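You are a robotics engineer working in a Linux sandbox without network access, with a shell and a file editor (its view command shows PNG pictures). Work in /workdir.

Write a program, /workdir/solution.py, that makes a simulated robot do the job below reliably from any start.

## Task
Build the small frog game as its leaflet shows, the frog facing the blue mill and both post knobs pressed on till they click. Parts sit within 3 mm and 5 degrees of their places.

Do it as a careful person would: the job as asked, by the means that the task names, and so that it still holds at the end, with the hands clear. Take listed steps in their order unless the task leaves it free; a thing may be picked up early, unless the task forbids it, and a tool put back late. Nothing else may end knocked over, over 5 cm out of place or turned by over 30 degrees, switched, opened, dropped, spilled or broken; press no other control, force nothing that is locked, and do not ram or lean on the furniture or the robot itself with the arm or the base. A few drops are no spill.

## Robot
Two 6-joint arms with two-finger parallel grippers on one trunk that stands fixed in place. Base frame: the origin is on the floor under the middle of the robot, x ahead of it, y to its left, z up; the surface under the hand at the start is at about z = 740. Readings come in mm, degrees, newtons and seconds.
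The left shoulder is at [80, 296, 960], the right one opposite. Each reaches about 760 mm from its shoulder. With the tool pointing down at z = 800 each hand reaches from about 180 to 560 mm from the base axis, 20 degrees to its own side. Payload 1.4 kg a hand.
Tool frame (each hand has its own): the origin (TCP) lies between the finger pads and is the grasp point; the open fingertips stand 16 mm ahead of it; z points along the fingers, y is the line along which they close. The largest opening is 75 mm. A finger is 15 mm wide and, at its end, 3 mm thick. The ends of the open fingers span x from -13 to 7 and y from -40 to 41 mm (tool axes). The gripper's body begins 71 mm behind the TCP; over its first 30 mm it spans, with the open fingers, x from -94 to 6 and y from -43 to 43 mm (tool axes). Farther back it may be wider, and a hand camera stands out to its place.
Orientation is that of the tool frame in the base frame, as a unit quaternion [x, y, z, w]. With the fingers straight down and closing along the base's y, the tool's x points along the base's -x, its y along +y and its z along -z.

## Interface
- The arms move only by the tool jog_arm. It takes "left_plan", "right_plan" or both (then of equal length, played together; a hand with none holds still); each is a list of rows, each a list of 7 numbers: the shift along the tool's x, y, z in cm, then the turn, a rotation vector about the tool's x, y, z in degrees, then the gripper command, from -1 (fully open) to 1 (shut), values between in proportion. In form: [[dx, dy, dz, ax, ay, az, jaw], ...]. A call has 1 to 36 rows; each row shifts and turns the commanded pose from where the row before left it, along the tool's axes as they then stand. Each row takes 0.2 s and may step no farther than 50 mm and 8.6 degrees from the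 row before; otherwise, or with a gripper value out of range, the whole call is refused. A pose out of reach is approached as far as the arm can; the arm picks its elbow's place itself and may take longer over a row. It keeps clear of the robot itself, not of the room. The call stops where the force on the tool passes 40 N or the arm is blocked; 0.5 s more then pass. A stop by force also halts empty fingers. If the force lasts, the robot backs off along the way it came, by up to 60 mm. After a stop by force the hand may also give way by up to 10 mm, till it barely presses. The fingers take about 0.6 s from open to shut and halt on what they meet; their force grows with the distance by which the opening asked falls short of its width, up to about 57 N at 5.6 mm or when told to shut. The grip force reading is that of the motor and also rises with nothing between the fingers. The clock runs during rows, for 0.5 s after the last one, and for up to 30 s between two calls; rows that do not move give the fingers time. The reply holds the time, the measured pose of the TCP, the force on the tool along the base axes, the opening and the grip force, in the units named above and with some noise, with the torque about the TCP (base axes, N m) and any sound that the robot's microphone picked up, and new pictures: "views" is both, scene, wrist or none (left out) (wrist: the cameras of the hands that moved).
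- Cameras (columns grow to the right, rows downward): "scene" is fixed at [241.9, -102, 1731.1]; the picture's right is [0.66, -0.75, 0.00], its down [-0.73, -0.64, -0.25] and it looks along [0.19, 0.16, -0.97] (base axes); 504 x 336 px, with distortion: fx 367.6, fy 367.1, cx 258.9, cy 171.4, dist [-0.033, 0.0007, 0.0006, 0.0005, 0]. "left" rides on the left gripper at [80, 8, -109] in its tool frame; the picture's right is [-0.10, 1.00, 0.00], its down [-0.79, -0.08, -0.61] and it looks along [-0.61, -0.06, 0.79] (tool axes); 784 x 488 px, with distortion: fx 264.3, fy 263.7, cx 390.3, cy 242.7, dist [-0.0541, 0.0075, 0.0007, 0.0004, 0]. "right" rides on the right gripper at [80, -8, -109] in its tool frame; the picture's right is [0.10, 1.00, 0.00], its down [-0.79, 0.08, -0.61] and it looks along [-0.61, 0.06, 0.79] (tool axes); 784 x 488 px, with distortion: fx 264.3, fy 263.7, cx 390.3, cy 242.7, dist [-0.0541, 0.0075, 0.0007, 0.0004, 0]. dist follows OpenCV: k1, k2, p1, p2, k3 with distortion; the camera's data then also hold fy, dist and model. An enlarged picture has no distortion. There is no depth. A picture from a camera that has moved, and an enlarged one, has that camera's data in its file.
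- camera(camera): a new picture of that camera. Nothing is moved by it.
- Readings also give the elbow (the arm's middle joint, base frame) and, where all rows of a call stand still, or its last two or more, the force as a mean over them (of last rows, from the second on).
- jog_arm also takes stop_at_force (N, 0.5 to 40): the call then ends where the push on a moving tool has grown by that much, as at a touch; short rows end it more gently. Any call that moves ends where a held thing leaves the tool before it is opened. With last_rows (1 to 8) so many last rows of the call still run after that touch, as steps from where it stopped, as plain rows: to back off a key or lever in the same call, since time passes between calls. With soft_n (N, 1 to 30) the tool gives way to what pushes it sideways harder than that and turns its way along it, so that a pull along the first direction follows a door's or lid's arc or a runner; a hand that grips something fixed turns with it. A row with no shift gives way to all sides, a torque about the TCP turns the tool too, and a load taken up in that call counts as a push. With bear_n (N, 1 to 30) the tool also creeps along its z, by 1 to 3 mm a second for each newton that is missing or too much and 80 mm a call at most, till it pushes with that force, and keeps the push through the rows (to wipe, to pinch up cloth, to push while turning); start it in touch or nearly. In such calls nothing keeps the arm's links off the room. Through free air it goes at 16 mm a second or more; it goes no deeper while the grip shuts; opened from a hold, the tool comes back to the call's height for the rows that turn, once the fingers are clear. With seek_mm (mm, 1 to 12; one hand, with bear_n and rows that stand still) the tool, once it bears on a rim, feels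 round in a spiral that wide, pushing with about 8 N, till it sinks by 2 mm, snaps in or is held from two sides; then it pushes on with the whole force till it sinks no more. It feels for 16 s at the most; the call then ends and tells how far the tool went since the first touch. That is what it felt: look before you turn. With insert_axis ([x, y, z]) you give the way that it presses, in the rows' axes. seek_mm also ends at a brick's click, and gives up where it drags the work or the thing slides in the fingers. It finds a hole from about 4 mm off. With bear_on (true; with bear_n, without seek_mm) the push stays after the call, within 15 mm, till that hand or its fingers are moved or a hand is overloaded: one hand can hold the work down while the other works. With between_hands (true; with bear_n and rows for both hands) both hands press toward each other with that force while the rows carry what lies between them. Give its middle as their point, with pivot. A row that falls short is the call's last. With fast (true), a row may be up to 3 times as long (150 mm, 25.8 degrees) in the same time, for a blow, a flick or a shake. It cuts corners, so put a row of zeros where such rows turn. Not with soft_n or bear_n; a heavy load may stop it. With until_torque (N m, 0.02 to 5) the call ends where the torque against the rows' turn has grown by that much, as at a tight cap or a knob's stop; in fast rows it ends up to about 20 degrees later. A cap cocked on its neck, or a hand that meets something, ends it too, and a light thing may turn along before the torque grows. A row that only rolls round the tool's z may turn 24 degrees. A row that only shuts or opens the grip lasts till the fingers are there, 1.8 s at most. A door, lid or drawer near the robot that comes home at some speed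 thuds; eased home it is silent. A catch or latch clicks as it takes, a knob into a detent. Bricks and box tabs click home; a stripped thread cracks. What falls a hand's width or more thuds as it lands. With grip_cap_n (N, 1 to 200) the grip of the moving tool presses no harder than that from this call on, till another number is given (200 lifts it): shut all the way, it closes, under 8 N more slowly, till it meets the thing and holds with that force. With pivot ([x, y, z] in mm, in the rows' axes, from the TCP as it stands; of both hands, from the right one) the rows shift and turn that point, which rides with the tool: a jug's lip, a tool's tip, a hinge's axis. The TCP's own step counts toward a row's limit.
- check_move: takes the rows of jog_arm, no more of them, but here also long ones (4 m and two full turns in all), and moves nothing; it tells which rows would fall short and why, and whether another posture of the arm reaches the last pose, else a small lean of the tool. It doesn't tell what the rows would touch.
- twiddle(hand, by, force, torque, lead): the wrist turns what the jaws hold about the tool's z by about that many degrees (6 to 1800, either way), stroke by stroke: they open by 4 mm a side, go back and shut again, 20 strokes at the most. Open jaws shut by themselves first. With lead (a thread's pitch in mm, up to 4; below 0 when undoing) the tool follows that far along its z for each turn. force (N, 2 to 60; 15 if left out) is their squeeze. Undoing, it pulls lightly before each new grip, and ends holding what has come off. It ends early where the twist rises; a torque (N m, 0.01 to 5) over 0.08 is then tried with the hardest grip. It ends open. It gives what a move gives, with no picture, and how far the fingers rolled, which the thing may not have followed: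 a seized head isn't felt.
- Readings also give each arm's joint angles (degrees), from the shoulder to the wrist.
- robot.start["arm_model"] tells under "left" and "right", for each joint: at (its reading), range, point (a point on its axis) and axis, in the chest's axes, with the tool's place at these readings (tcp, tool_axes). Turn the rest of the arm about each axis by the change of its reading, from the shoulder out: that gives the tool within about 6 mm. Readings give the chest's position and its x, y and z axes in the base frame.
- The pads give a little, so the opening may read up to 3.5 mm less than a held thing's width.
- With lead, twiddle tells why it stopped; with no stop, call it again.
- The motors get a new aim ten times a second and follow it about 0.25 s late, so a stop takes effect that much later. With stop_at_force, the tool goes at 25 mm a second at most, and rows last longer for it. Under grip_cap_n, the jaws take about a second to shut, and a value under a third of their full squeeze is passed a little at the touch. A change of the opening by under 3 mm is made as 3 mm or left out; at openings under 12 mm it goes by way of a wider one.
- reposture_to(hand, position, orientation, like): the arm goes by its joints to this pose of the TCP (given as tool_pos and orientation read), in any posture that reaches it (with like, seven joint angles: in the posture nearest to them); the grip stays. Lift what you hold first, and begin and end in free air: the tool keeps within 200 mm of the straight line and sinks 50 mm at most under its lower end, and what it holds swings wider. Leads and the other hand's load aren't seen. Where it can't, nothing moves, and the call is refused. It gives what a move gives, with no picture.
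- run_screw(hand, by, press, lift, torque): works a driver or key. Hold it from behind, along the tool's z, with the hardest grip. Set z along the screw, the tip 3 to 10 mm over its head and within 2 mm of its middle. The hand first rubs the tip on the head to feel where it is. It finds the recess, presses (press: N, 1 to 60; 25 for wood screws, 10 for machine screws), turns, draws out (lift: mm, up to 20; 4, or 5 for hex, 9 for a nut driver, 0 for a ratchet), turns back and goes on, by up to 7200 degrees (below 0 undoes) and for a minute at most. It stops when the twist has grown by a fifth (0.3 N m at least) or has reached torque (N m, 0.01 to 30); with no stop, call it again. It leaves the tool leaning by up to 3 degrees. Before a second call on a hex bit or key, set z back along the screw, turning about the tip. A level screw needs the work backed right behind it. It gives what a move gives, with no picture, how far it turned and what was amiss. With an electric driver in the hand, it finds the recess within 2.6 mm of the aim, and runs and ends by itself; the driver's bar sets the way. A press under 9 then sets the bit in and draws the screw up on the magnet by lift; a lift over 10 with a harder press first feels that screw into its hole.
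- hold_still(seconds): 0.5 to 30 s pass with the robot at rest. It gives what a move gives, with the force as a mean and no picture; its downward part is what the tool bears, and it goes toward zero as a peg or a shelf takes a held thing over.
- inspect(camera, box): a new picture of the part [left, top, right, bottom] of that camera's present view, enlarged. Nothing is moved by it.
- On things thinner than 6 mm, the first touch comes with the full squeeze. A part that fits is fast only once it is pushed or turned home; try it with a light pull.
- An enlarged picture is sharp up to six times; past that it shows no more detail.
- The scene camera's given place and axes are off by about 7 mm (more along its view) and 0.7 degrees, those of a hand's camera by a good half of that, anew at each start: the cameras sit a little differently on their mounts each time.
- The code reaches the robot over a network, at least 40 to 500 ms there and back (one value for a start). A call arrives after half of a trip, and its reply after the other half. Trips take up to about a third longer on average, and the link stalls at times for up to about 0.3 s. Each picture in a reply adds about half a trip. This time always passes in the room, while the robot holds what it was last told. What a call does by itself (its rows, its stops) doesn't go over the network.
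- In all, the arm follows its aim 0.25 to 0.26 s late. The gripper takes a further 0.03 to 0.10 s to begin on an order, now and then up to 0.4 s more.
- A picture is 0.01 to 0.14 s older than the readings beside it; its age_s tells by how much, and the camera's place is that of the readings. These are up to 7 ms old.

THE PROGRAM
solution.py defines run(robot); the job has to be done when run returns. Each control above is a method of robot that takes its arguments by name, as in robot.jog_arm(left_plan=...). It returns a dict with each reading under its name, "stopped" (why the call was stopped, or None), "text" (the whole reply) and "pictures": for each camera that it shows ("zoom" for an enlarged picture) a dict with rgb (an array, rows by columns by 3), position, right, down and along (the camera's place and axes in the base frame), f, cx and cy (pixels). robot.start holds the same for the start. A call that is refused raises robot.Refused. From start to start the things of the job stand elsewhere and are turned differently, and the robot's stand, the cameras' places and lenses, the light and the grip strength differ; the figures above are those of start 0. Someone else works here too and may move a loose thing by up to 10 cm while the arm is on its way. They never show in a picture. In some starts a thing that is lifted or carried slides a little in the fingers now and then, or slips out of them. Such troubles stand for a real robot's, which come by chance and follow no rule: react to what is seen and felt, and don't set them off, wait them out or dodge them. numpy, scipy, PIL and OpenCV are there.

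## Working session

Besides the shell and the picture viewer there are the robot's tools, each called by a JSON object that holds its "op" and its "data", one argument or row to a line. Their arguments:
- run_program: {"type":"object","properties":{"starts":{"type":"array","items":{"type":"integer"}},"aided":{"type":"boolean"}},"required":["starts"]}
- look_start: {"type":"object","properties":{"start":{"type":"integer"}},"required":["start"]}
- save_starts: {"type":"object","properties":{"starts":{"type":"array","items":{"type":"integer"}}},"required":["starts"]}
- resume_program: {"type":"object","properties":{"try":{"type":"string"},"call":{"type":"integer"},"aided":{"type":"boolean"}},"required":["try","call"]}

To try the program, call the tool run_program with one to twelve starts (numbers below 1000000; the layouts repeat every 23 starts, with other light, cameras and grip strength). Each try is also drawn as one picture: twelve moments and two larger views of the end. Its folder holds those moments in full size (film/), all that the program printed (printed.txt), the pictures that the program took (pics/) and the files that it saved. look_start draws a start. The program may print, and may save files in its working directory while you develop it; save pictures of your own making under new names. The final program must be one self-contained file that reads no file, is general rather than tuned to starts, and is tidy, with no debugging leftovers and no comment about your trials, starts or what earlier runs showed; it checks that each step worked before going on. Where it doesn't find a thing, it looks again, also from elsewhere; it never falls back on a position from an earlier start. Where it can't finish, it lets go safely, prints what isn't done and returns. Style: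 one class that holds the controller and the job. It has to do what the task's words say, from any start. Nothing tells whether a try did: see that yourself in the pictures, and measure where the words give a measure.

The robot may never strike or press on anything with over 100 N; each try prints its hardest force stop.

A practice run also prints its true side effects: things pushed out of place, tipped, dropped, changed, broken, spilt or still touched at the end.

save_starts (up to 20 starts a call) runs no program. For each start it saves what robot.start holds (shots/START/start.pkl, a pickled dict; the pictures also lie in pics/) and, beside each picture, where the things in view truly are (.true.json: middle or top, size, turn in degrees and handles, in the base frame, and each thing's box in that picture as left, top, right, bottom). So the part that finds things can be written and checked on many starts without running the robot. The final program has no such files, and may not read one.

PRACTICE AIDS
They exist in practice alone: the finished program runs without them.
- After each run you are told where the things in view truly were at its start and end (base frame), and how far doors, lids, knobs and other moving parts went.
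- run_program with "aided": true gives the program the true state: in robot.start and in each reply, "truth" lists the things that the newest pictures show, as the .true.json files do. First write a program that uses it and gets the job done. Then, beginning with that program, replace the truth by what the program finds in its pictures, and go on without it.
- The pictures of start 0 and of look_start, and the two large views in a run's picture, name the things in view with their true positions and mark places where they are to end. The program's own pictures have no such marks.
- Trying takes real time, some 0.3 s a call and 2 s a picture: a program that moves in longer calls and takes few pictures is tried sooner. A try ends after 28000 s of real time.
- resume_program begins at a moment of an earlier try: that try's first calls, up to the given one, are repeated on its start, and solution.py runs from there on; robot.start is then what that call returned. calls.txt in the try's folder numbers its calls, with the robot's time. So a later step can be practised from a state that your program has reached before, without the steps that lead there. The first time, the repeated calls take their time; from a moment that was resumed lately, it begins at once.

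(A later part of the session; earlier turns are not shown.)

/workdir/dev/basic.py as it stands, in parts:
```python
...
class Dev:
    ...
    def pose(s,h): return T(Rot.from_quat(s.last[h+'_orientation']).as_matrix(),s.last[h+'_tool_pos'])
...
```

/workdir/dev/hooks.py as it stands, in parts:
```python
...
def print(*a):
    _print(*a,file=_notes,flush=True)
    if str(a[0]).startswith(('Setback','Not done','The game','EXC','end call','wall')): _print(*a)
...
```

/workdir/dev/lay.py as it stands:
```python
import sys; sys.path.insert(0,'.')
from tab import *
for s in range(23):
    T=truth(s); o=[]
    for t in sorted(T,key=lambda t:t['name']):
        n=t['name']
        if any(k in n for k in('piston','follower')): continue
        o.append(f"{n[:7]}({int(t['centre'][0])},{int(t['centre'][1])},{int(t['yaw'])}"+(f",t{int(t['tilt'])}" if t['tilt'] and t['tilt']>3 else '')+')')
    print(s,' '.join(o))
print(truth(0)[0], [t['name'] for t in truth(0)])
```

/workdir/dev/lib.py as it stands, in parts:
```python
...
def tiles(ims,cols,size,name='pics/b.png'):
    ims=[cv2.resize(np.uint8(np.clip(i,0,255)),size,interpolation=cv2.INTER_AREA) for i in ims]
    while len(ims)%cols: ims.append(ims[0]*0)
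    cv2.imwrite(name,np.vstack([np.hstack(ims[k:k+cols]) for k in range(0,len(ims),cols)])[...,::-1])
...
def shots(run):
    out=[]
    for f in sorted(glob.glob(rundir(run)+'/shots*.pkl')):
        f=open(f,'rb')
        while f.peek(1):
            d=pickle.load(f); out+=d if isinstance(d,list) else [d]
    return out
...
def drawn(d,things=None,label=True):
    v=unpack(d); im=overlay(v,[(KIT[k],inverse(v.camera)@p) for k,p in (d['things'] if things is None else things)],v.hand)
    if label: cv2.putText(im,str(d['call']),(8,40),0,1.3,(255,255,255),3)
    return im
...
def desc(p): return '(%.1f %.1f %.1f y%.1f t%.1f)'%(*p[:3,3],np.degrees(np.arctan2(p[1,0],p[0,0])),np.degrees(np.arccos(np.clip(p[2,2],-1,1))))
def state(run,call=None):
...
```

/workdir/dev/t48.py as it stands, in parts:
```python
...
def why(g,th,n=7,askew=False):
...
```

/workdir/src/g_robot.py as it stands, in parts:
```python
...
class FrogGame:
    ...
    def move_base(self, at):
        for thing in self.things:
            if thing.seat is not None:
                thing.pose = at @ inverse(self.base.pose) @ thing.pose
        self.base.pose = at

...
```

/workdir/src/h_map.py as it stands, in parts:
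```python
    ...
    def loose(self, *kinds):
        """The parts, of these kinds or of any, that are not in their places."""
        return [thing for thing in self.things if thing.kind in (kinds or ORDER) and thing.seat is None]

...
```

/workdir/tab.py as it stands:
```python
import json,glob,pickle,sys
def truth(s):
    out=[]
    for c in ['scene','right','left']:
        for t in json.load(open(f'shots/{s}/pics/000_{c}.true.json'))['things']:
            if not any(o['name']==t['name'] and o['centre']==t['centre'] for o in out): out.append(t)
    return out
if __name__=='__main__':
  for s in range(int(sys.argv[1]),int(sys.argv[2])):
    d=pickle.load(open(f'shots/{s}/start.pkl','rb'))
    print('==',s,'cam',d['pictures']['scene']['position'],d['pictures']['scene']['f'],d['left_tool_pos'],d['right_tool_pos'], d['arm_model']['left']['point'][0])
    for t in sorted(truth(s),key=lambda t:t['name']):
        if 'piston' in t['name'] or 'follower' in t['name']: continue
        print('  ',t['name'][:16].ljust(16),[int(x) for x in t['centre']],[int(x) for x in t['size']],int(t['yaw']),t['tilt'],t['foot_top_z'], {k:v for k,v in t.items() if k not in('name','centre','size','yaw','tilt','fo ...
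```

```bash
cd /workdir && grep -v "^pull\|^  wiggle\|^  press\|^hover\|^  in hand\|^confirm\|^entered\|^lowered" runs/040_start80/notes.txt | head -90; ls runs/040_start80; cat dev/lib.py; python3 dev/lay.py | sed -n 1,30p | cut -c1-260
```

```text
survey 20 19 59 [0, 0, 0, 0, 0, 0, 0, 0, 0, 0, 0, 0, 0, 0, 0, 0, 0, 0, 0] 177.8
spot mill 0.95 [ 635. -101.  753.]
spot knob 0.87 [314. -29. 751.]
spot bridge 0.86 [ 304. -127.  759.]
spot bridge 0.86 [ 418. -262.  757.]
spot sun 0.83 [ 576. -146.  752.]
spot knob 0.61 [465. 334. 751.]
spot frog 0.46 [ 491. -241.  765.]
stock base(496 11 818 y-91 t0) side board(546 188 785 y-3 t0) side board(548 226 784 y-2 t0) back board(549 264 794 y178 t0) board holder(548 227 754 y-2 t0) rail(362 13 746 y87 t0) peg holder(453 -169 752 y-91 t0) mill(635 -101 753 y-66 t0) knob(314 -29 753 y180 t0) bridge(304 -127 760 y-74 t0) bridge(418 -262 760 y97 t0) sun(576 -146 752 y7 t93) knob(465 334 753 y49 t1) frog(491 -241 766 y13 t0) missing []
== call 69 t=228 cpu=186 PICK frog right w38 d4 sq1 c1.4 tilt 32 from (489 -236 740 y13 t0) to 0
gripped frog 38.5 37.4 1.3
  -- put, call 82
sits frog True 0.41 692 [-0.1 -0.3 -1.2  0.2 -0.   0.1]
== call 99 t=306 cpu=212 PICK mill right w2 d9 sq1 c1.8 tilt 45 from (635 -101 740 y114 t0) to 0
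Setback: the mill is not where it was
   (call 105)
  -- search, call 105
spot mill 0.8 [ 636. -103.  750.]
== call 119 t=378 cpu=242 PICK mill right w2 d9 sq1 c2.6 tilt 45 from (636 -103 740 y114 t0) to 0
gripped mill 2.0 1.1 0.9
  -- put, call 134
sits mill True 0.7 448 [ 0.2 -0.9 -0.2 -0.6  3.1 -0.5]
== call 157 t=449 cpu=263 PICK bridge right w12 d4 sq1 c0.0 tilt 8 from (418 -261 740 y97 t0) to 0
gripped bridge 12.0 11.2 1.8
  -- put, call 169
sits bridge True 0.79 422 [-0.   0.2 -0.3 -0.1  0.   0.2]
== call 187 t=507 cpu=281 PICK bridge left w12 d4 sq1 c0.1 tilt 16 from (304 -127 740 y106 t0) to 1
gripped bridge 12.0 11.2 3.1
  -- put, call 201
sits bridge True 0.9 407 [-0.1 -0.2  0.2  0.3 -0.1 -0.4]
== call 224 t=568 cpu=308 PICK rail left w24 d12 sq1 c9.7 tilt 0 from (362 13 740 y-93 t0) to (360 232 740 y-110 t0)
gripped rail 24.0 23.3 3.6
  -- put, call 237
down 0.5 1.6 [1.1, 0.3, 0.3]
down -2.0 0.3 [-0.7, -0.7, 2.7]
down -4.5 0.3 [-1.2, -0.4, 4.1]
== PULL call 252 (42,)
stroke right 23 [-0.   0.2  0.   0.   0.   0. ] [42.   0.2  0.   0.   0.   0. ]
stroke right 23 [-17.8  -1.6   0.    0.    0.   -3.9] [24.2 -1.4  0.   0.   0.  -3.8]
stroke left 28 [-19.8   0.5   0.    0.    0.    4.2] [ 4.4 -0.9  0.   0.   0.   0.4]
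== call 314 t=727 cpu=360 PICK side board left w8 d4 sq1 c0.2 tilt 16 from (546 188 750 y-3 t0) to 1
gripped side board 8.0 7.0 1.4
  unslot 1.5 -0.4 84 15
  -- put, call 325
watch 0.6 [ 441.5 -119.1 1097.1]
sits side board True 0.67 383 [-1.3  0.1  1.3  0.   0.1 -0.3]
== call 345 t=799 cpu=389 PICK side board left w8 d12 sq1 c3.9 tilt 40 from (548 226 749 y-2 t0) to 0
gripped side board 8.0 7.0 1.6
  unslot 1.5 -3.1 57 7
  -- put, call 357
watch 0.48 [ 392.  -293.9 1096.1]
sits side board True 0.72 362 [-1.7  0.1  0.9  0.1  0.3  0.1]
== call 378 t=870 cpu=416 PICK back board left w8 d4 sq1 c4.7 tilt 56 from (549 264 749 y178 t0) to 0
gripped back board 8.0 7.3 1.7
  unslot 1.5 -0.5 22 5
  -- put, call 393
watch 0.49 [ 347.   -65.7 1137.9]
sits back board True 0.92 142 [ 0.6 -1.  -0.6 -0.5 -0.4 -0.1]
== call 415 t=961 cpu=439 PICK rail left w24 d12 sq1 c3.6 tilt 32 from (364 231 740 y66 t0) to 0
gripped rail 24.0 23.5 0.9
  -- put, call 427
sits rail True 0.81 238 [ 0.1  0.  -0.4  0.1 -0.8  0. ]
== call 441 t=1020 cpu=459 PICK knob left w22 d9 sq1 c0.7 tilt 24 from (465 334 740 y29 t1) to 1
gripped knob 22.3 20.9 1.1
  -- put, call 454
watch 0.36 [ 350.7  -35.6 1148.3]
sits knob True 0.73 477 [-0.3  0.  -1.   0.6  0.3 -1.5]
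== call 480 t=1095 cpu=487 PICK knob right w22 d9 sq1 c0.8 tilt 32 from (314 -29 740 y-160 t0) to 0
gripped knob 22.3 20.9 2.0
  -- put, call 495
  little base True 82 0.51 431 [-0.4 -1.1  0.2 -0.2  0.1 -0.1]
sits knob True 0.99 241 [-0.7 -0.2 -1.1 -0.5  0.2  0.5]
== PULL call 517 (28,)
stroke right 23 [-16.6  -0.5   0.    0.    0.   -3.3] [11.4 -0.5  0.   0.   0.  -3.3]
stroke left 15 [-6.7  0.4  0.   0.   0.   1.3] [ 4.6 -0.1  0.   0.   0.  -2. ]
Setback: no hand can get at the sun
   (call 564)
Setback: the sun cannot be got at as it seems to lie
   (call 564)
  -- search, call 564
spot sun 0.95 [ 578. -147.  753.]
Setback: no hand can get at the sun
   (call 576)
Setback: no hand can get at the sun
   (call 576)
Setback: the sun cannot be got at as it seems to lie
   (call 576)
  -- search, call 576
spot sun 0.94 [ 576. -145.  753.]
Setback: no hand can get at the sun
calls.txt
film.png
log.pkl
notes.txt
printed.txt
shots0.pkl
shots1.pkl
shots2.pkl
solution.py
state_069.pkl
state_082.pkl
state_099.pkl
state_105.pkl
state_119.pkl
state_134.pkl
state_157.pkl
state_169.pkl
state_187.pkl
state_201.pkl
state_224.pkl
state_237.pkl
state_252.pkl
state_314.pkl
state_325.pkl
state_345.pkl
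state_357.pkl
state_378.pkl
state_393.pkl
state_415.pkl
state_427.pkl
state_441.pkl
state_454.pkl
state_480.pkl
state_495.pkl
state_517.pkl
state_564.pkl
state_576.pkl
import sys,glob,pickle,json,time,os
os.chdir('/workdir'); sys.path.insert(0,'/workdir')
for f in sorted(glob.glob('src/*.py')):
    if not os.path.basename(f)[0]>'g': exec(compile(open(f).read(),f,'exec'))
if glob.glob('src/h*.py'): exec(compile('\n\n'.join(open(f).read() for f in sorted(glob.glob('src/[g-z]*.py'))),'robot','exec'))
np.set_printoptions(precision=2, suppress=True, linewidth=190)
def overlay(view,items,hand=[]):
    im=np.clip(view.rgb*SHADE,0,255).astype(np.uint8).copy()
    for m,at in items:
        l=visible_outline(view,m,at,[(a,b) for a,b in items if b is not at]+hand,1500); u=project(view,l.points)
        for (x,y),k in zip(u,l.kind): cv2.circle(im,(int(x*16),int(y*16)),8,[(0,255,255),(255,255,255),(255,128,255)][k],-1,cv2.LINE_AA,4)
    return im
def tiles(ims,cols,size,name='pics/b.png'):
    ims=[cv2.resize(np.uint8(np.clip(i,0,255)),size,interpolation=cv2.INTER_AREA) for i in ims]
    while len(ims)%cols: ims.append(ims[0]*0)
    cv2.imwrite(name,np.vstack([np.hstack(ims[k:k+cols]) for k in range(0,len(ims),cols)])[...,::-1])
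def load_survey(path):
    D=pickle.load(open(path+'/survey.pkl','rb')); st=pickle.load(open(path+'/log.pkl','rb'))[0]; bal={}
    for h in HANDS: bal[h]=grey_balance(make_view(st['pictures'][h]),pose(st[h+'_tool_pos'],Rotation.from_quat(st[h+'_orientation']).as_matrix()))
    def un(d):
        v=Record(**d); v.rgb=make_view(dict(st['pictures']['left'],rgb=d['rgb']),bal[d['arm']]).rgb; v.hand=[(gripper(75),inverse(d['mount']))]; v.free=1-sheet(v,*v.hand[0],3); return v
    D['views']=[un(d) for d in D['views']]; D['zooms']=[(k,un(d)) for k,d in D['zooms']]; D['start']=st; return D
PAL=np.array([(0,255,0),(255,0,0),(255,255,0),(0,0,255),(255,255,255),(110,60,20)])
def unpack(d):
    v=Record(**{'wobble':2.0,**d}); v.other_hand=[(gripper(g_),t_) for g_,t_ in d.get('oh',[])]; v.rgb=make_view(dict(rgb=d['raw'] if d['raw'].ndim==3 else cv2.imdecode(d['raw'],1)[...,::-1],right=X,down=Y,along=Z,f=1,cx=0,cy=0,position=0*Z),d['balance']).rgb
    v.hand=[(gripper(round(d['gap'])),inverse(d['mount']))]; v.free=1-sheet(v,*v.hand[0],3); return v
def rundir(run): return f'runs/{run}' if os.path.isdir(f'runs/{run}') else glob.glob(f'runs/{run}*')[0]
@functools.lru_cache(2)
def shots(run):
    out=[]
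    for f in sorted(glob.glob(rundir(run)+'/shots*.pkl')):
        f=open(f,'rb')
        while f.peek(1):
            d=pickle.load(f); out+=d if isinstance(d,list) else [d]
    return out
def log(run): return pickle.load(open(rundir(run)+'/log.pkl','rb'))
def drawn(d,things=None,label=True):
    v=unpack(d); im=overlay(v,[(KIT[k],inverse(v.camera)@p) for k,p in (d['things'] if things is None else things)],v.hand)
    if label: cv2.putText(im,str(d['call']),(8,40),0,1.3,(255,255,255),3)
    return im
def replay(run,upto=99):
    st,L=log(run); S=shots(run); g=FrogGame(Record(start=st)); V=[]
    for d in [d for d in S if d['dist'] is not None][2:upto]:
        v=unpack(d); a=v.arm=g.arms[d['arm']]; a.view=v
        if not any(w.arm is a for w in V): a.mount=d['mount']
        v.camera=g.camera(a,v.joints); V.append(v); yield g,v
def desc(p): return '(%.1f %.1f %.1f y%.1f t%.1f)'%(*p[:3,3],np.degrees(np.arctan2(p[1,0],p[0,0])),np.degrees(np.arccos(np.clip(p[2,2],-1,1))))
def state(run,call=None):
    d=rundir(run); f=sorted(glob.glob(d+'/state_*.pkl')); f=f[-1] if call is None else d+'/state_%03d.pkl'%call
    g=FrogGame(Record(start=log(run)[0])); D=pickle.load(open(f,'rb'))
    for h,a in D.pop('arms').items(): vars(g.arms[h]).update(a)
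    g.things=[Record(model=KIT[t['kind']],**t) for t in D.pop('things')]; g.base=[t for t in g.things if t.kind=='base'][0]
    for h,i in D.pop('holds',{}).items(): g.arms[h].held=g.things[i]
    vars(g).update(D)
    for a in g.arms.values(): a.lookouts=np.zeros((0,6)) if a.lookouts is None else a.lookouts
    return g
def shot(run,call):
    d=[d for d in shots(run) if d['call']==call][0]; v=unpack(d); v.things=d['things']; return v
def thing_in(v,kind,k=None):
    c=[i for i,(kk,p) in enumerate(v.things) if kk==kind]
    i=c[k] if k is not None else min(c,key=lambda i:norm(project(v,carry(inverse(v.camera)@v.things[i][1],KIT[kind].middle))-v.size/2))
    return v.things[i][1],(v,v.camera,[(m,v.camera@a) for m,a in v.hand]+[(KIT[kk],p) for j,(kk,p) in enumerate(v.things) if j!=i])
def crop(v,kind,at,size=480,draw=True,r=1.0):
    m=KIT[kind]; a=inverse(v.camera)@at; im=overlay(v,[(m,a)] if draw else [],v.hand); u=project(v,carry(a,m.corners)); c=(u.min(0)+u.max(0))/2; h=(u.max(0)-u.min(0)).max()/2*r+12
    s=size/2/h; return cv2.warpAffine(im,np.array([[s,0,size/2-s*c[0]],[0,s,size/2-s*c[1]]]),(size,size),flags=cv2.INTER_CUBIC)

def moves(run,a,b):
    st,L=log(run); prev={}
    for i,(n,k,o,aim) in enumerate(L):
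        for h in HANDS:
            if h+'_tool_pos' in o and (h+'_plan' in k or k.get('hand')==h):
                rd=pose(o[h+'_tool_pos'],Rotation.from_quat(o[h+'_orientation']).as_matrix()); j=joints_for(h,rd)
                if a<=i+1<=b: print(i+1,h[0],len(k.get(h+'_plan',[])),j,'d',j-prev.get(h,j),'aim-',joints_for(h,aim[h])-j,o[h+'_ft_force'],o['stopped'] or '')
                prev[h]=j
0 blue mi(301,-242,-146) board h(447,263,7) brass f(477,-213,-116,t37) lettere(442,301,7) peg hol(449,-151,-83) post kn(584,109,119) post kn(355,161,141) sloping(452,225,7) sloping(447,263,7) small f(455,20,-90) top rai(298,69,-87) yellow (335,41,122,t90) yell
1 blue mi(510,-351,38) brass f(308,-13,-76) lettere(445,147,9) peg hol(415,-260,-90) post kn(504,253,42) post kn(595,32,137) sloping(457,72,9) sloping(451,109,9) small f(455,-80,-90) top rai(316,-44,-83) yellow (431,-336,-166) yellow (647,-306,126) yellow (371
2 blue mi(531,-267,-105) board h(418,240,-5) brass f(382,-233,20,t36) frog ga(710,-3,-93) lettere(421,278,-5) peg hol(365,-160,-90) post kn(468,330,112) post kn(232,175,-18) sloping(415,202,-5) sloping(418,240,-5) small f(399,40,-90) top rai(260,16,-91) yellow
3 blue mi(392,-312,-128) brass f(473,-264,-93,t37) lettere(425,252,14) peg hol(429,-210,-89) post kn(297,131,-172) post kn(578,172,-64) sloping(444,178,14) sloping(435,215,14) small f(476,-19,88) top rai(283,-11,-88) yellow (273,-290,-71) yellow (586,-271,97) 
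4 blue mi(568,-291,-64) board h(442,195,-5) brass f(272,-111,-72) lettere(445,233,-5) peg hol(415,-210,-90) post kn(319,308,-100) post kn(620,202,24) sloping(438,158,-5) sloping(442,195,-5) small f(470,-27,-95) top rai(283,-42,-88) yellow (607,-198,123) yellow
5 blue mi(542,-355,99) brass f(451,-329,-26) lettere(438,174,-1) peg hol(415,-260,-90) post kn(569,282,-131) post kn(316,94,101) sloping(437,98,-1) sloping(437,136,-1) small f(467,-92,-96) top rai(298,-87,-95) yellow (294,-351,12) yellow (353,-337,123) yellow 
6 blue mi(389,-223,103) board h(541,307,-25) brass f(310,-201,63) lettere(557,341,-25) peg hol(415,-110,-90) post kn(289,306,91) post kn(342,290,65) sloping(526,272,-25) sloping(541,307,-25) small f(446,58,-94) top rai(312,70,-90) yellow (275,-47,-55) yellow (
7 blue mi(503,-264,60) brass f(393,-160,-88) lettere(436,267,-13) peg hol(394,-160,-88) post kn(232,256,-155) post kn(309,284,32) sloping(420,193,-13) sloping(428,230,-13) small f(403,26,-94) top rai(253,75,-90) yellow (254,24,67) yellow (228,-122,-122) yellow
8 blue mi(658,-234,152) board h(519,162,6) brass f(640,-317,-178) lettere(515,200,6) peg hol(399,-264,-91) post kn(384,246,125) post kn(384,79,62) sloping(523,125,6) sloping(519,162,6) small f(467,-70,-95) top rai(323,-38,96) yellow (464,-333,1) yellow (599,-2
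9 blue mi(577,-192,161) board h(395,274,-24) brass f(547,83,86) lettere(410,309,-24) peg hol(365,-110,-90) post kn(247,278,173) post kn(214,84,168) sloping(379,240,-24) sloping(395,274,-24) small f(405,70,-90) top rai(265,65,-89) yellow (285,115,-92) yellow (2
10 blue mi(607,-268,-114) board h(483,80,-16) brass f(280,-380,0) lettere(493,117,-16) peg hol(432,-303,-91) post kn(342,60,132) post kn(378,205,-3) sloping(472,44,-16) sloping(483,80,-16) small f(451,-151,180) top rai(303,-130,-92) yellow (550,-356,-119) yell
11 blue mi(646,-91,-65) board h(553,235,-2) brass f(504,-232,14) lettere(554,273,-2) peg hol(465,-160,-90) post kn(324,-23,60) post kn(467,341,172) sloping(552,197,-2) sloping(553,235,-2) small f(505,20,-90) top rai(371,20,-92) yellow (432,-254,-83) yellow (31
12 blue mi(406,-365,95) board h(532,108,5) brass f(263,1,5,t111) lettere(528,146,5) peg hol(415,-260,-90) post kn(413,232,7) post kn(307,190,-138) sloping(535,70,5) sloping(532,108,5) small f(472,-83,-89) top rai(318,-60,-98) yellow (474,-341,-54) yellow (648,
13 blue mi(602,8,105) board h(500,210,5) brass f(443,-230,-100) lettere(496,248,5) peg hol(415,-145,-90) post kn(517,324,-25) post kn(431,312,17) sloping(503,172,5) sloping(500,210,5) small f(455,20,-90) top rai(310,51,-85) yellow (523,-189,-107,t17) yellow (6
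14 blue mi(640,-27,160) board h(498,187,3) brass f(367,-255,40) lettere(496,225,3) post kn(476,278,-144) post kn(372,178,-57) sloping(500,149,3) sloping(498,187,3) small f(498,0,-89) top rai(369,24,89) yellow (509,-229,-135) yellow (446,-240,167) yellow (645,-
15 blue mi(607,-211,-131) board h(479,100,-8) brass f(420,-412,44) lettere(484,138,-8) peg hol(415,-310,-90) post kn(299,60,-28) post kn(366,82,33) sloping(474,62,-8) sloping(479,100,-8) small f(450,-111,-91) top rai(303,-148,-78) yellow (279,-251,28,t90) yell
16 blue mi(570,-382,-122) brass f(407,-356,64) lettere(465,128,-6) peg hol(365,-260,-90) post kn(261,107,-8) post kn(494,202,58) sloping(457,52,-6) sloping(461,90,-6) small f(432,-98,176) top rai(267,-59,-93) yellow (216,-263,50,t90) yellow (226,-323,-161) yel
17 blue mi(613,-355,124) brass f(383,-346,101) lettere(442,116,-9) peg hol(415,-260,-90) post kn(396,267,60) post kn(586,89,-131) sloping(431,41,-9) sloping(437,78,-9) small f(466,-96,-1) top rai(305,-54,-83) yellow (281,-227,112) yellow (614,-203,-65) yellow 
18 blue mi(653,-218,-89) board h(545,228,17) brass f(553,-201,-124) lettere(534,265,17) peg hol(533,-140,-91) post kn(406,330,95) post kn(401,279,126) sloping(556,192,17) sloping(545,228,17) small f(555,20,-90) top rai(400,42,-90) yellow (434,36,-92,t90) yello
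19 blue mi(601,163,104) brass f(306,7,131) lettere(484,249,-7) peg hol(415,-160,-90) post kn(307,276,-98) post kn(598,61,-169) sloping(475,173,-7) sloping(479,211,-7) small f(466,1,-93) top rai(312,10,-90) yellow (532,-231,-158) yellow (381,-245,-93) yellow (6
20 blue mi(316,-354,-177) board h(449,158,4) brass f(421,-326,98) lettere(446,195,4) peg hol(465,-260,-90) post kn(335,134,-66) post kn(317,17,57) sloping(451,120,4) sloping(449,158,4) small f(505,-80,-90) top rai(362,-80,-90) yellow (374,-44,179,t23) yellow (
21 blue mi(571,-265,-67) board h(399,205,-13) brass f(357,-282,-31,t36) frog ga(700,19,-97) lettere(408,242,-13) peg hol(365,-210,-90) post kn(239,189,58) post kn(263,254,-117) sloping(391,168,-13) sloping(399,205,-13) small f(451,-34,-80) top rai(298,0,-86) y
22 blue mi(574,-336,107) board h(362,60,9) brass f(444,-407,-41) lettere(357,98,9) peg hol(415,-310,-90) post kn(530,145,156) post kn(590,-48,11) sloping(368,22,9) sloping(362,60,9) small f(455,-130,-90) top rai(293,-133,-96) yellow (329,-190,70,t90) yellow (5
{'name': 'small frog game base', 'centre': [455.0, 20.0, 818.0], 'size': [220.0, 190.0, 157.0], 'yaw': -90.0, 'tilt': 0, 'foot_top_z': [740.0, 897.0], 'box': [226, 106, 343, 210]} ['small frog game base', 'brass frog', 'blue mill', 'yellow bridge', 'sloping si
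```

View /workdir/runs/040_start80/film.png

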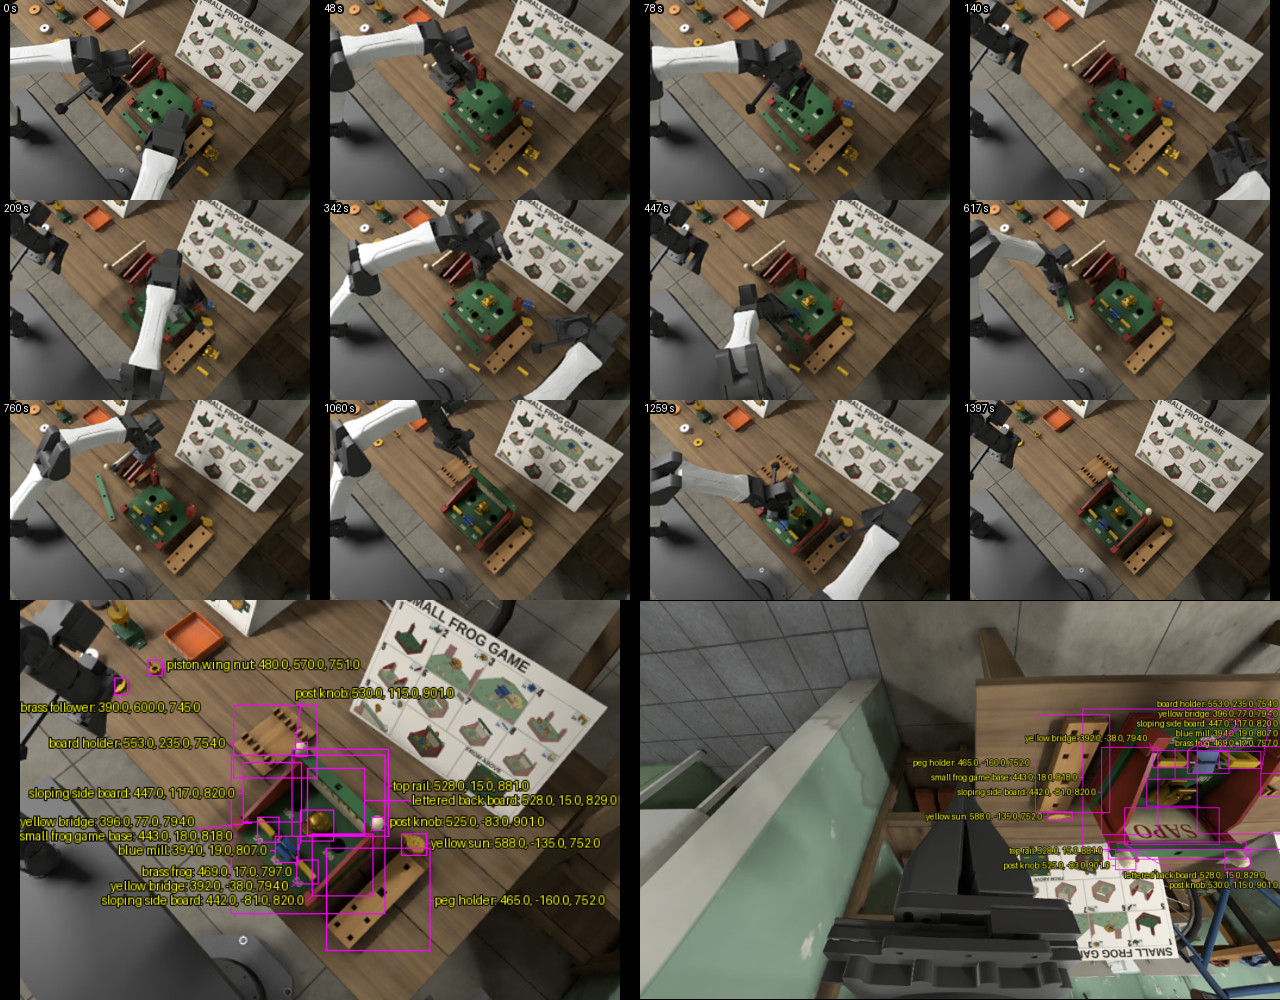

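```bash
cd /workdir && export OMP_NUM_THREADS=1 && cat > dev/t71.py <<'E'
exec(open('dev/t48.py').read().rsplit("if __name",1)[0])
g=state('040_start80')
S=shots('040_start80')
z=[d for d in S if d['dist'] is None and d['call']>564]
print([d['call'] for d in z])
g=state('040_start80',517)
th=g.loose('sun')[0]; print(th.pose, [ (t.kind,desc(t.pose)) for t in g.things if 'peg' in t.kind], desc(g.base.pose))
tiles([drawn(d,[('sun',th.pose)]) for d in z],3,(500,400))
why(g,th,8); why(g,th,8,True)
g.move_base(pose(-23*X)@g.base.pose)
why(g,th,8); why(g,th,8,True)
g=state('040_start80',69); th=g.loose('sun')[0]
why(g,th,5); why(g,th,5,True)
E
python3 dev/t71.py
```

```text
[574, 576, 588, 590]
[[   0.93    0.36    0.1   573.22]
 [   0.11   -0.01   -0.99 -119.62]
 [  -0.36    0.93   -0.05  753.07]
 [   0.      0.      0.      1.  ]] [('peg holder', '(452.9 -169.0 740.0 y-91.0 t0.0)')] (458.2 9.8 740.0 y-90.5 t0.0)
--- sun (575.8 -145.9 751.8 y6.6 t92.7)
right w40 d12 [  9.  73.  26.  65. -31. -30.] [5.3 4.  6.2] room -1.5 []
right w40 d12 [  8.  64.  48.  46. -36. -27.] [18.4 17.2 20.4] room -1.9 []
right w40 d12 [  6.  59.  62.  29. -40. -23.] [31.2 30.5 34.5] room -2.2 []
right w40 d12 [  5.  56.  73.  12. -44. -18.] [43.7 43.6 42.8] room -2.4 []
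right w52 d4 [16. 77. 16. 73. -1. 13.] [ 1.5  0.7 -0.3] room -2.5 [('base', -2.5)]
right w40 d12 [  6.  77.  22.  69. -45. -45.] [3.4 2.8 3.1] room -3.3 []
right w52 d9 [16. 81.  7. 79. -1. 13.] [-0.2  1.  -0.2] room -3.4 [('base', -3.4)]
right w40 d12 [  4.  69.  41.  51. -51. -41.] [13.5 12.9 13.6] room -3.5 []
--- sun (575.8 -145.9 751.8 y6.6 t92.7)
right w52 d12 [ 13.  61.  48.  46. -15. -10.] [18.6 17.  21.6] room 1.4 []
right w46 d9 [ 15.  76.  15.  77. -10. -27.] [ 1.3  0.8 -0.1] room 1.8 []
right w58 d9 [16. 72. 26. 65. -1. 25.] [5.1 3.7 7. ] room -1.2 [('peg holder', -1.2)]
right w46 d12 [ 16.  78.  11.  78. -11. -38.] [ 0.4 -0.4  0.7] room -0.6 [('base', -0.0), ('peg holder', -0.6)]
right w52 d12 [ 15.  48.  82.   6. -11. -11.] [55.9 55.  52.1] room -1.9 [('base', -1.9)]
right w64 d9 [ 14.  74.  21.  68. -14. -13.] [3.3 2.2 4.4] room -1.9 []
right w58 d12 [18. 75. 19. 71. 10. 27.] [2.5 1.4 3.4] room -2.4 [('base', -2.4), ('peg holder', -0.6), ('knob', 0.2)]
right w46 d12 [ 10.  70.  33.  62. -31. -41.] [8.3 6.9 9.2] room -2.5 [('peg holder', -2.5)]
--- sun (575.8 -145.9 751.8 y6.6 t92.7)
right w52 d12 [17. 65. 39. 54.  0. 14.] [12.1 10.5 14.7] room 5.4 []
right w52 d12 [17. 60. 49. 45.  1. 14.] [19.9 18.2 23.3] room 3.3 []
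right w52 d9 [17. 66. 38. 54.  0. 14.] [11.8 10.2 14.4] room 2.2 []
right w52 d12 [17. 72. 24. 66. -1. 14.] [4.2 3.  6. ] room 5.4 []
right w52 d9 [17. 61. 49. 45.  1. 14.] [19.4 17.9 22.9] room 2.0 []
right w52 d9 [17. 73. 23. 66. -1. 14.] [4.  2.9 5.8] room 2.4 []
right w52 d9 [17. 57. 57. 36.  2. 14.] [27.  25.5 31.4] room -0.1 [('base', -0.1)]
right w52 d9 [16. 81.  7. 79. -1. 13.] [-0.2  1.  -0.2] room 2.7 []
--- sun (575.8 -145.9 751.8 y6.6 t92.7)
right w52 d12 [ 15.  48.  82.   6. -11. -11.] [55.9 55.  52.1] room 4.3 []
right w64 d9 [ 11.  50.  83.   1. -24. -16.] [56.8 56.8 51.3] room 1.7 []
right w52 d12 [ 13.  61.  48.  46. -15. -10.] [18.6 17.  21.6] room 1.4 []
right w58 d12 [18. 75. 19. 71. 10. 27.] [2.5 1.4 3.4] room -0.6 [('peg holder', -0.6)]
right w46 d9 [ 15.  76.  15.  77. -10. -27.] [ 1.3  0.8 -0.1] room 1.8 []
right w58 d12 [19. 81.  6. 80. 13. 29.] [-0.2  0.3  0.1] room 0.4 [('side board', 0.4), ('peg holder', 0.9)]
right w58 d9 [16. 72. 26. 65. -1. 25.] [5.1 3.7 7. ] room -1.2 [('peg holder', -1.2)]
right w46 d12 [ 16.  78.  11.  78. -11. -38.] [ 0.4 -0.4  0.7] room -0.6 [('peg holder', -0.6)]
--- sun (575.8 -145.9 751.8 y6.6 t92.7)
right w40 d12 [  9.  73.  26.  65. -31. -30.] [5.3 4.  6.2] room -1.5 []
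right w40 d12 [  8.  64.  48.  46. -36. -27.] [18.4 17.2 20.4] room -1.9 []
right w40 d12 [  6.  77.  22.  69. -45. -45.] [3.4 2.8 3.1] room -3.3 []
right w40 d12 [  4.  69.  41.  51. -51. -41.] [13.5 12.9 13.6] room -3.5 []
right w40 d9 [ 10.  73.  26.  65. -31. -29.] [5.1 3.9 6.1] room -4.4 []
--- sun (575.8 -145.9 751.8 y6.6 t92.7)
right w52 d12 [ 15.  48.  82.   6. -11. -11.] [55.9 55.  52.1] room 4.3 []
right w46 d12 [ 10.  70.  33.  62. -31. -41.] [8.3 6.9 9.2] room -2.5 [('peg holder', -2.5)]
right w52 d12 [ 15.  47.  87.  -0. -11. -22.] [53.5 53.9 47.7] room -2.6 [('peg holder', -0.4), ('frog', -2.6)]
right w52 d12 [ 13.  61.  48.  46. -15. -10.] [18.6 17.  21.6] room -3.8 [('base', -3.8)]
right w46 d12 [16. 74. 20. 74. 10. 64.] [2.8 1.7 3. ] room -4.0 [('base', 2.0), ('peg holder', -4.0)]
```

View /workdir/pics/b.png

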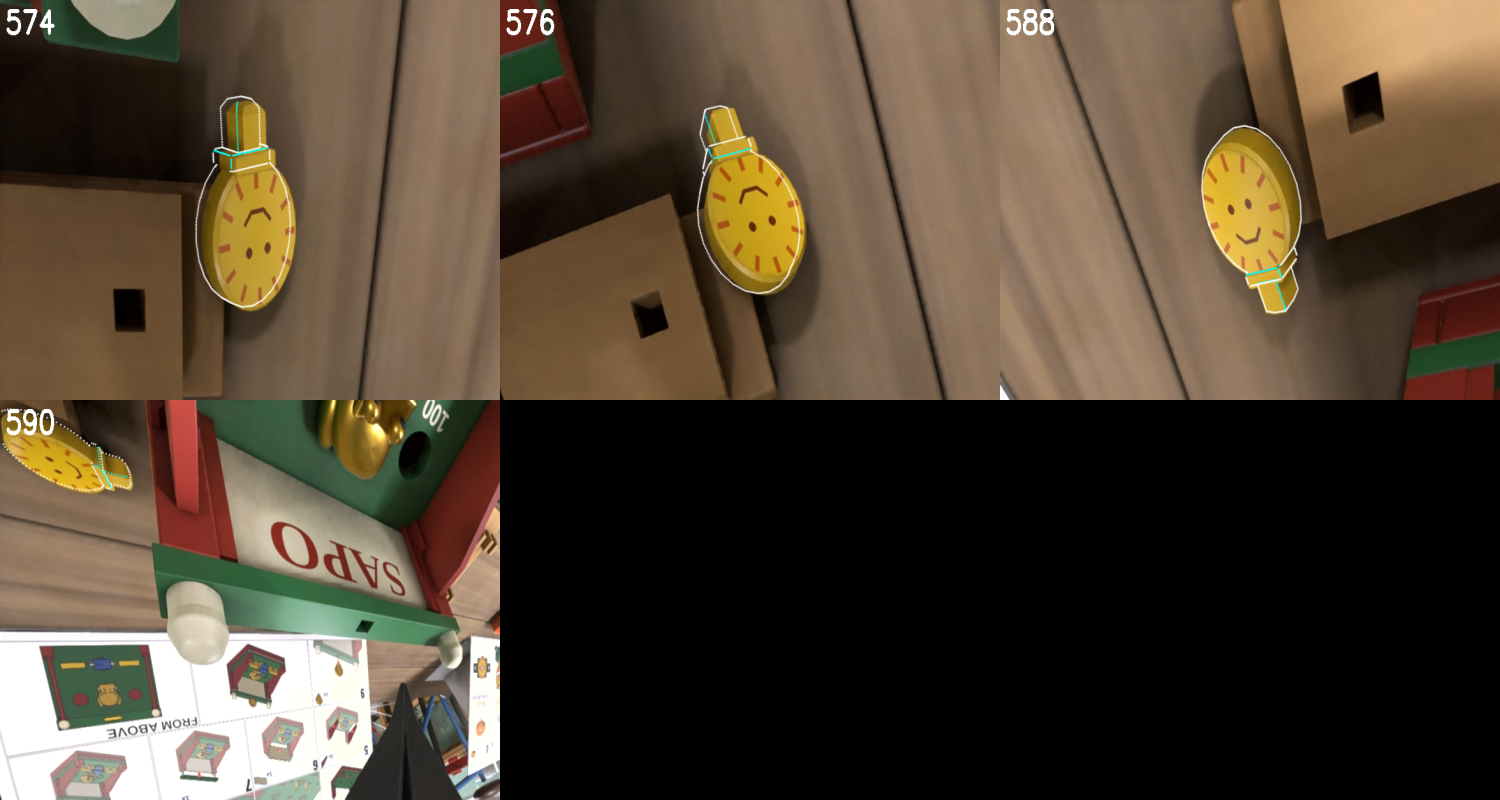

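```bash
cd /workdir && cat src/e_arm.py
```

```text
# ---------------------------------------------------------------- arms

HANDS = ("left", "right")
SHOULDER = {"left": np.array([60.0, 300.0, 960.0]), "right": np.array([60.0, -300.0, 960.0])}
UPPER, FORE, WRIST, BEND = 264.0, 252.3, 74.0, 13.77
LINKS = np.array([(20, 0, 0), (0, 0, UPPER), (0, 0, FORE), (0, 0, WRIST), (0, 0, 0), (44, 0, 166.3)], float)
AXES = np.array([Z, Y, Y, Y, X, Z])
LOWEST = np.array([-140, -60, 4, BEND - 88, -88, -118])
HIGHEST = np.array([140, 118, 140, BEND + 88, 88, 118])
PLAY = np.array([0.15, 0.04, 0, 0, 0.05, 0.03])       # degrees by which a link trails its motor
GIVE = np.array([0, 0.05, 0.1, 0.3, 0.8, 0.3])        # degrees for each N m
SOFT = np.repeat((0.72, 5.7), 3)                      # degrees by which a motor yields to each N m
WEIGHTS = ((1, (0, 0, 150), 11.8), (2, (0, 0, 140), 8.8), (3, (0, 0, 50), 3.9), (5, (10, 0, 50), 9.8))     # link, where, N
MOST_SLIP = 8.0     # degrees of a joint that an error of the arm's footing can amount to
TRUNK = np.array([(167, 411, 849), (30, 288, 1022)])        # the outer corners of the robot's two blocks
BULK = ((2, 0 * Z, 90), (2, 85 * Z, 90), (2, 170 * Z, 90), (3, 0 * Z, 42), (4, 0 * Z, 42),
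        (6, (-44, 0, -90), 77), (6, (70, -8, -109), 27), (6, (70, 8, -109), 27), (6, (-5, 0, -10), 44))


def chain(hand, joints):
    """The frames of the six links, each at its joint, and then of the tool, for any stack of joint angles."""
    frames, end = [], pose(SHOULDER[hand])
    for axis, link, angle in zip(AXES, LINKS, np.moveaxis(np.radians(joints), -1, 0)):
        cross, angle = np.cross(np.eye(3), axis), np.asarray(angle)[..., None, None]
        frames.append(end @ pose(axes=np.eye(3) + np.sin(angle) * cross + (1 - np.cos(angle)) * cross @ cross))
        end = frames[-1] @ pose(link)
    return frames + [end]


def tool_at(hand, joints):
    return chain(hand, joints)[-1]


def joints_for(hand, tool):
    """Joint angles that give the tool poses; NaN where the arm is too short."""
    x, z = tool[..., :3, 0], tool[..., :3, 2]
    wrist = carry(tool, -LINKS[5]) - SHOULDER[hand]
    swing = np.arctan2(wrist[..., 1], wrist[..., 0])
    out, side = (np.stack([np.cos(a), np.sin(a), 0 * a], -1) for a in (swing, swing + np.pi / 2))
    pitch = np.arctan2((z * out).sum(-1), z[..., 2]) % (2 * np.pi)
    level = np.cos(pitch)[..., None] * out - np.sin(pitch)[..., None] * Z
    r, h = norm(wrist[..., :2]) - LINKS[0, 0] - WRIST * np.sin(pitch), wrist[..., 2] - WRIST * np.cos(pitch)
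    cosine = (r * r + h * h - UPPER ** 2 - FORE ** 2) / (2 * UPPER * FORE)
    elbow = np.arccos(np.where(np.abs(cosine) < 1, cosine, np.nan))
    lift = np.arctan2(r, h) - np.arctan2(FORE * np.sin(elbow), UPPER + FORE * np.cos(elbow))
    return np.degrees(np.stack([swing, lift, elbow, pitch - lift - elbow, -np.arcsin(np.clip((z * side).sum(-1), -1, 1)),
                                np.arctan2((x * np.cross(z, level)).sum(-1), (x * level).sum(-1))], -1))


def bulk_of(hand, joints):
    """The middles of the balls round the arm."""
    frames = chain(hand, joints)
    return np.stack([carry(frames[link], point) for link, point, _ in BULK], -2)


def leeway(hand, joints):
    """How many degrees the joints are inside their ranges and short of bringing the arm to the trunk.

    A nearly straight elbow gains little reach for a degree.
    """
    margins = np.minimum(np.minimum(joints - LOWEST, HIGHEST - joints).min(-1), (joints[..., 2] ** 2 - 64) / 120)
    margins = np.array(np.nan_to_num(margins, nan=-99))
    points = bulk_of(hand, joints[margins > -3])
    points[..., 1] = np.abs(points[..., 1])
    rooms = norm(np.maximum(points[..., None, :] - TRUNK, 0)).min(-1) - [radius for _, _, radius in BULK]
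    margins[margins > -3] = np.minimum(margins[margins > -3], (rooms.min(-1) - 7) / 2.5)
    return margins


def slip(hand, errors, joints):
    """By how much the joints' true angles exceed their readings.

    The errors are those of the joints' zeros and of the arm's footing. The links also give under their own weight.
    """
    frames = np.stack(chain(hand, joints), -3)
    axes, origins = (frames[..., :6, :3, :3] @ AXES[..., None])[..., 0], frames[..., :3, 3]
    torques = sum(np.cross(carry(frames[..., link, :, :], middle)[..., None, :] - origins[..., :6, :], -Z * newtons / 1000)
                  * (np.arange(6) <= link)[:, None] for link, middle, newtons in WEIGHTS)
    slopes = np.concatenate([np.radians(np.cross(axes, origins[..., 6:, :] - origins[..., :6, :])), axes], -1)
    shift = errors[6:9] + np.radians(np.cross(errors[9:12], origins[..., 6, :] - SHOULDER[hand]))
    twist = np.concatenate(np.broadcast_arrays(shift, errors[9:12]), -1)
    footing = np.linalg.solve(np.swapaxes(slopes, -1, -2), twist[..., None])[..., 0]
    footing *= MOST_SLIP / np.maximum(np.abs(footing).max(-1), MOST_SLIP)[..., None]
    return errors[:6] + footing + (torques * axes).sum(-1) * GIVE


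def yielding(hand, tool, point, force):
    """By how much the motors have to be aimed beyond where they stand for the tool to press with that force at the point."""
    frames = np.stack(chain(hand, joints_for(hand, tool))[:6])
    return SOFT * (np.cross((frames[:, :3, :3] @ AXES[..., None])[..., 0], point - frames[:, :3, 3]) @ force) / 1000


def true_tool(hand, errors, joints):
    """Where the tool is at these joint readings."""
    return tool_at(hand, joints + slip(hand, errors, joints))


def readings_for(hand, errors, tool, rounds=4):
    """The joint readings at which the tool truly has these poses."""
    true = joints_for(hand, tool)
    readings = true - errors[:6]
    near = ((readings > LOWEST - MOST_SLIP) & (readings < HIGHEST + MOST_SLIP)).all(-1)
    for _ in range(rounds):
        readings[near] = true[near] - slip(hand, errors, readings[near])
    return readings


def ease(hand, errors, tools, lift, least=0.8):
    """What it costs the arm to be at each tool pose, to back off from it and to lift from it; infinite where it cannot.

    Joints near their ends cost more, and so does a leaning tool.
    """
    margins = np.full(tools.shape[:-2], 99.0)
    for outer, inner in ((pose(lift * Z), np.eye(4)), (np.eye(4), np.eye(4)), (np.eye(4), BACK)):
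        good = margins > least
        margins[good] = np.minimum(margins[good], leeway(hand, readings_for(hand, errors, outer @ tools[good] @ inner, 1)))
    costs = 2.5 * ramp(margins, 13, 2.5) ** 2 + 7 * ramp(margins, 2.5, 0) + 1.2 * (1 + tools[..., 2, 2])
    return np.where(margins > least, costs, np.inf)


def room_between(joints):
    """The room between the two arms, with the joint angles given by hand."""
    left, right = (bulk_of(hand, joints[hand]) for hand in HANDS)
    return norm(left[..., :, None, :] - right[..., None, :, :]).min((-1, -2)) - 130
```

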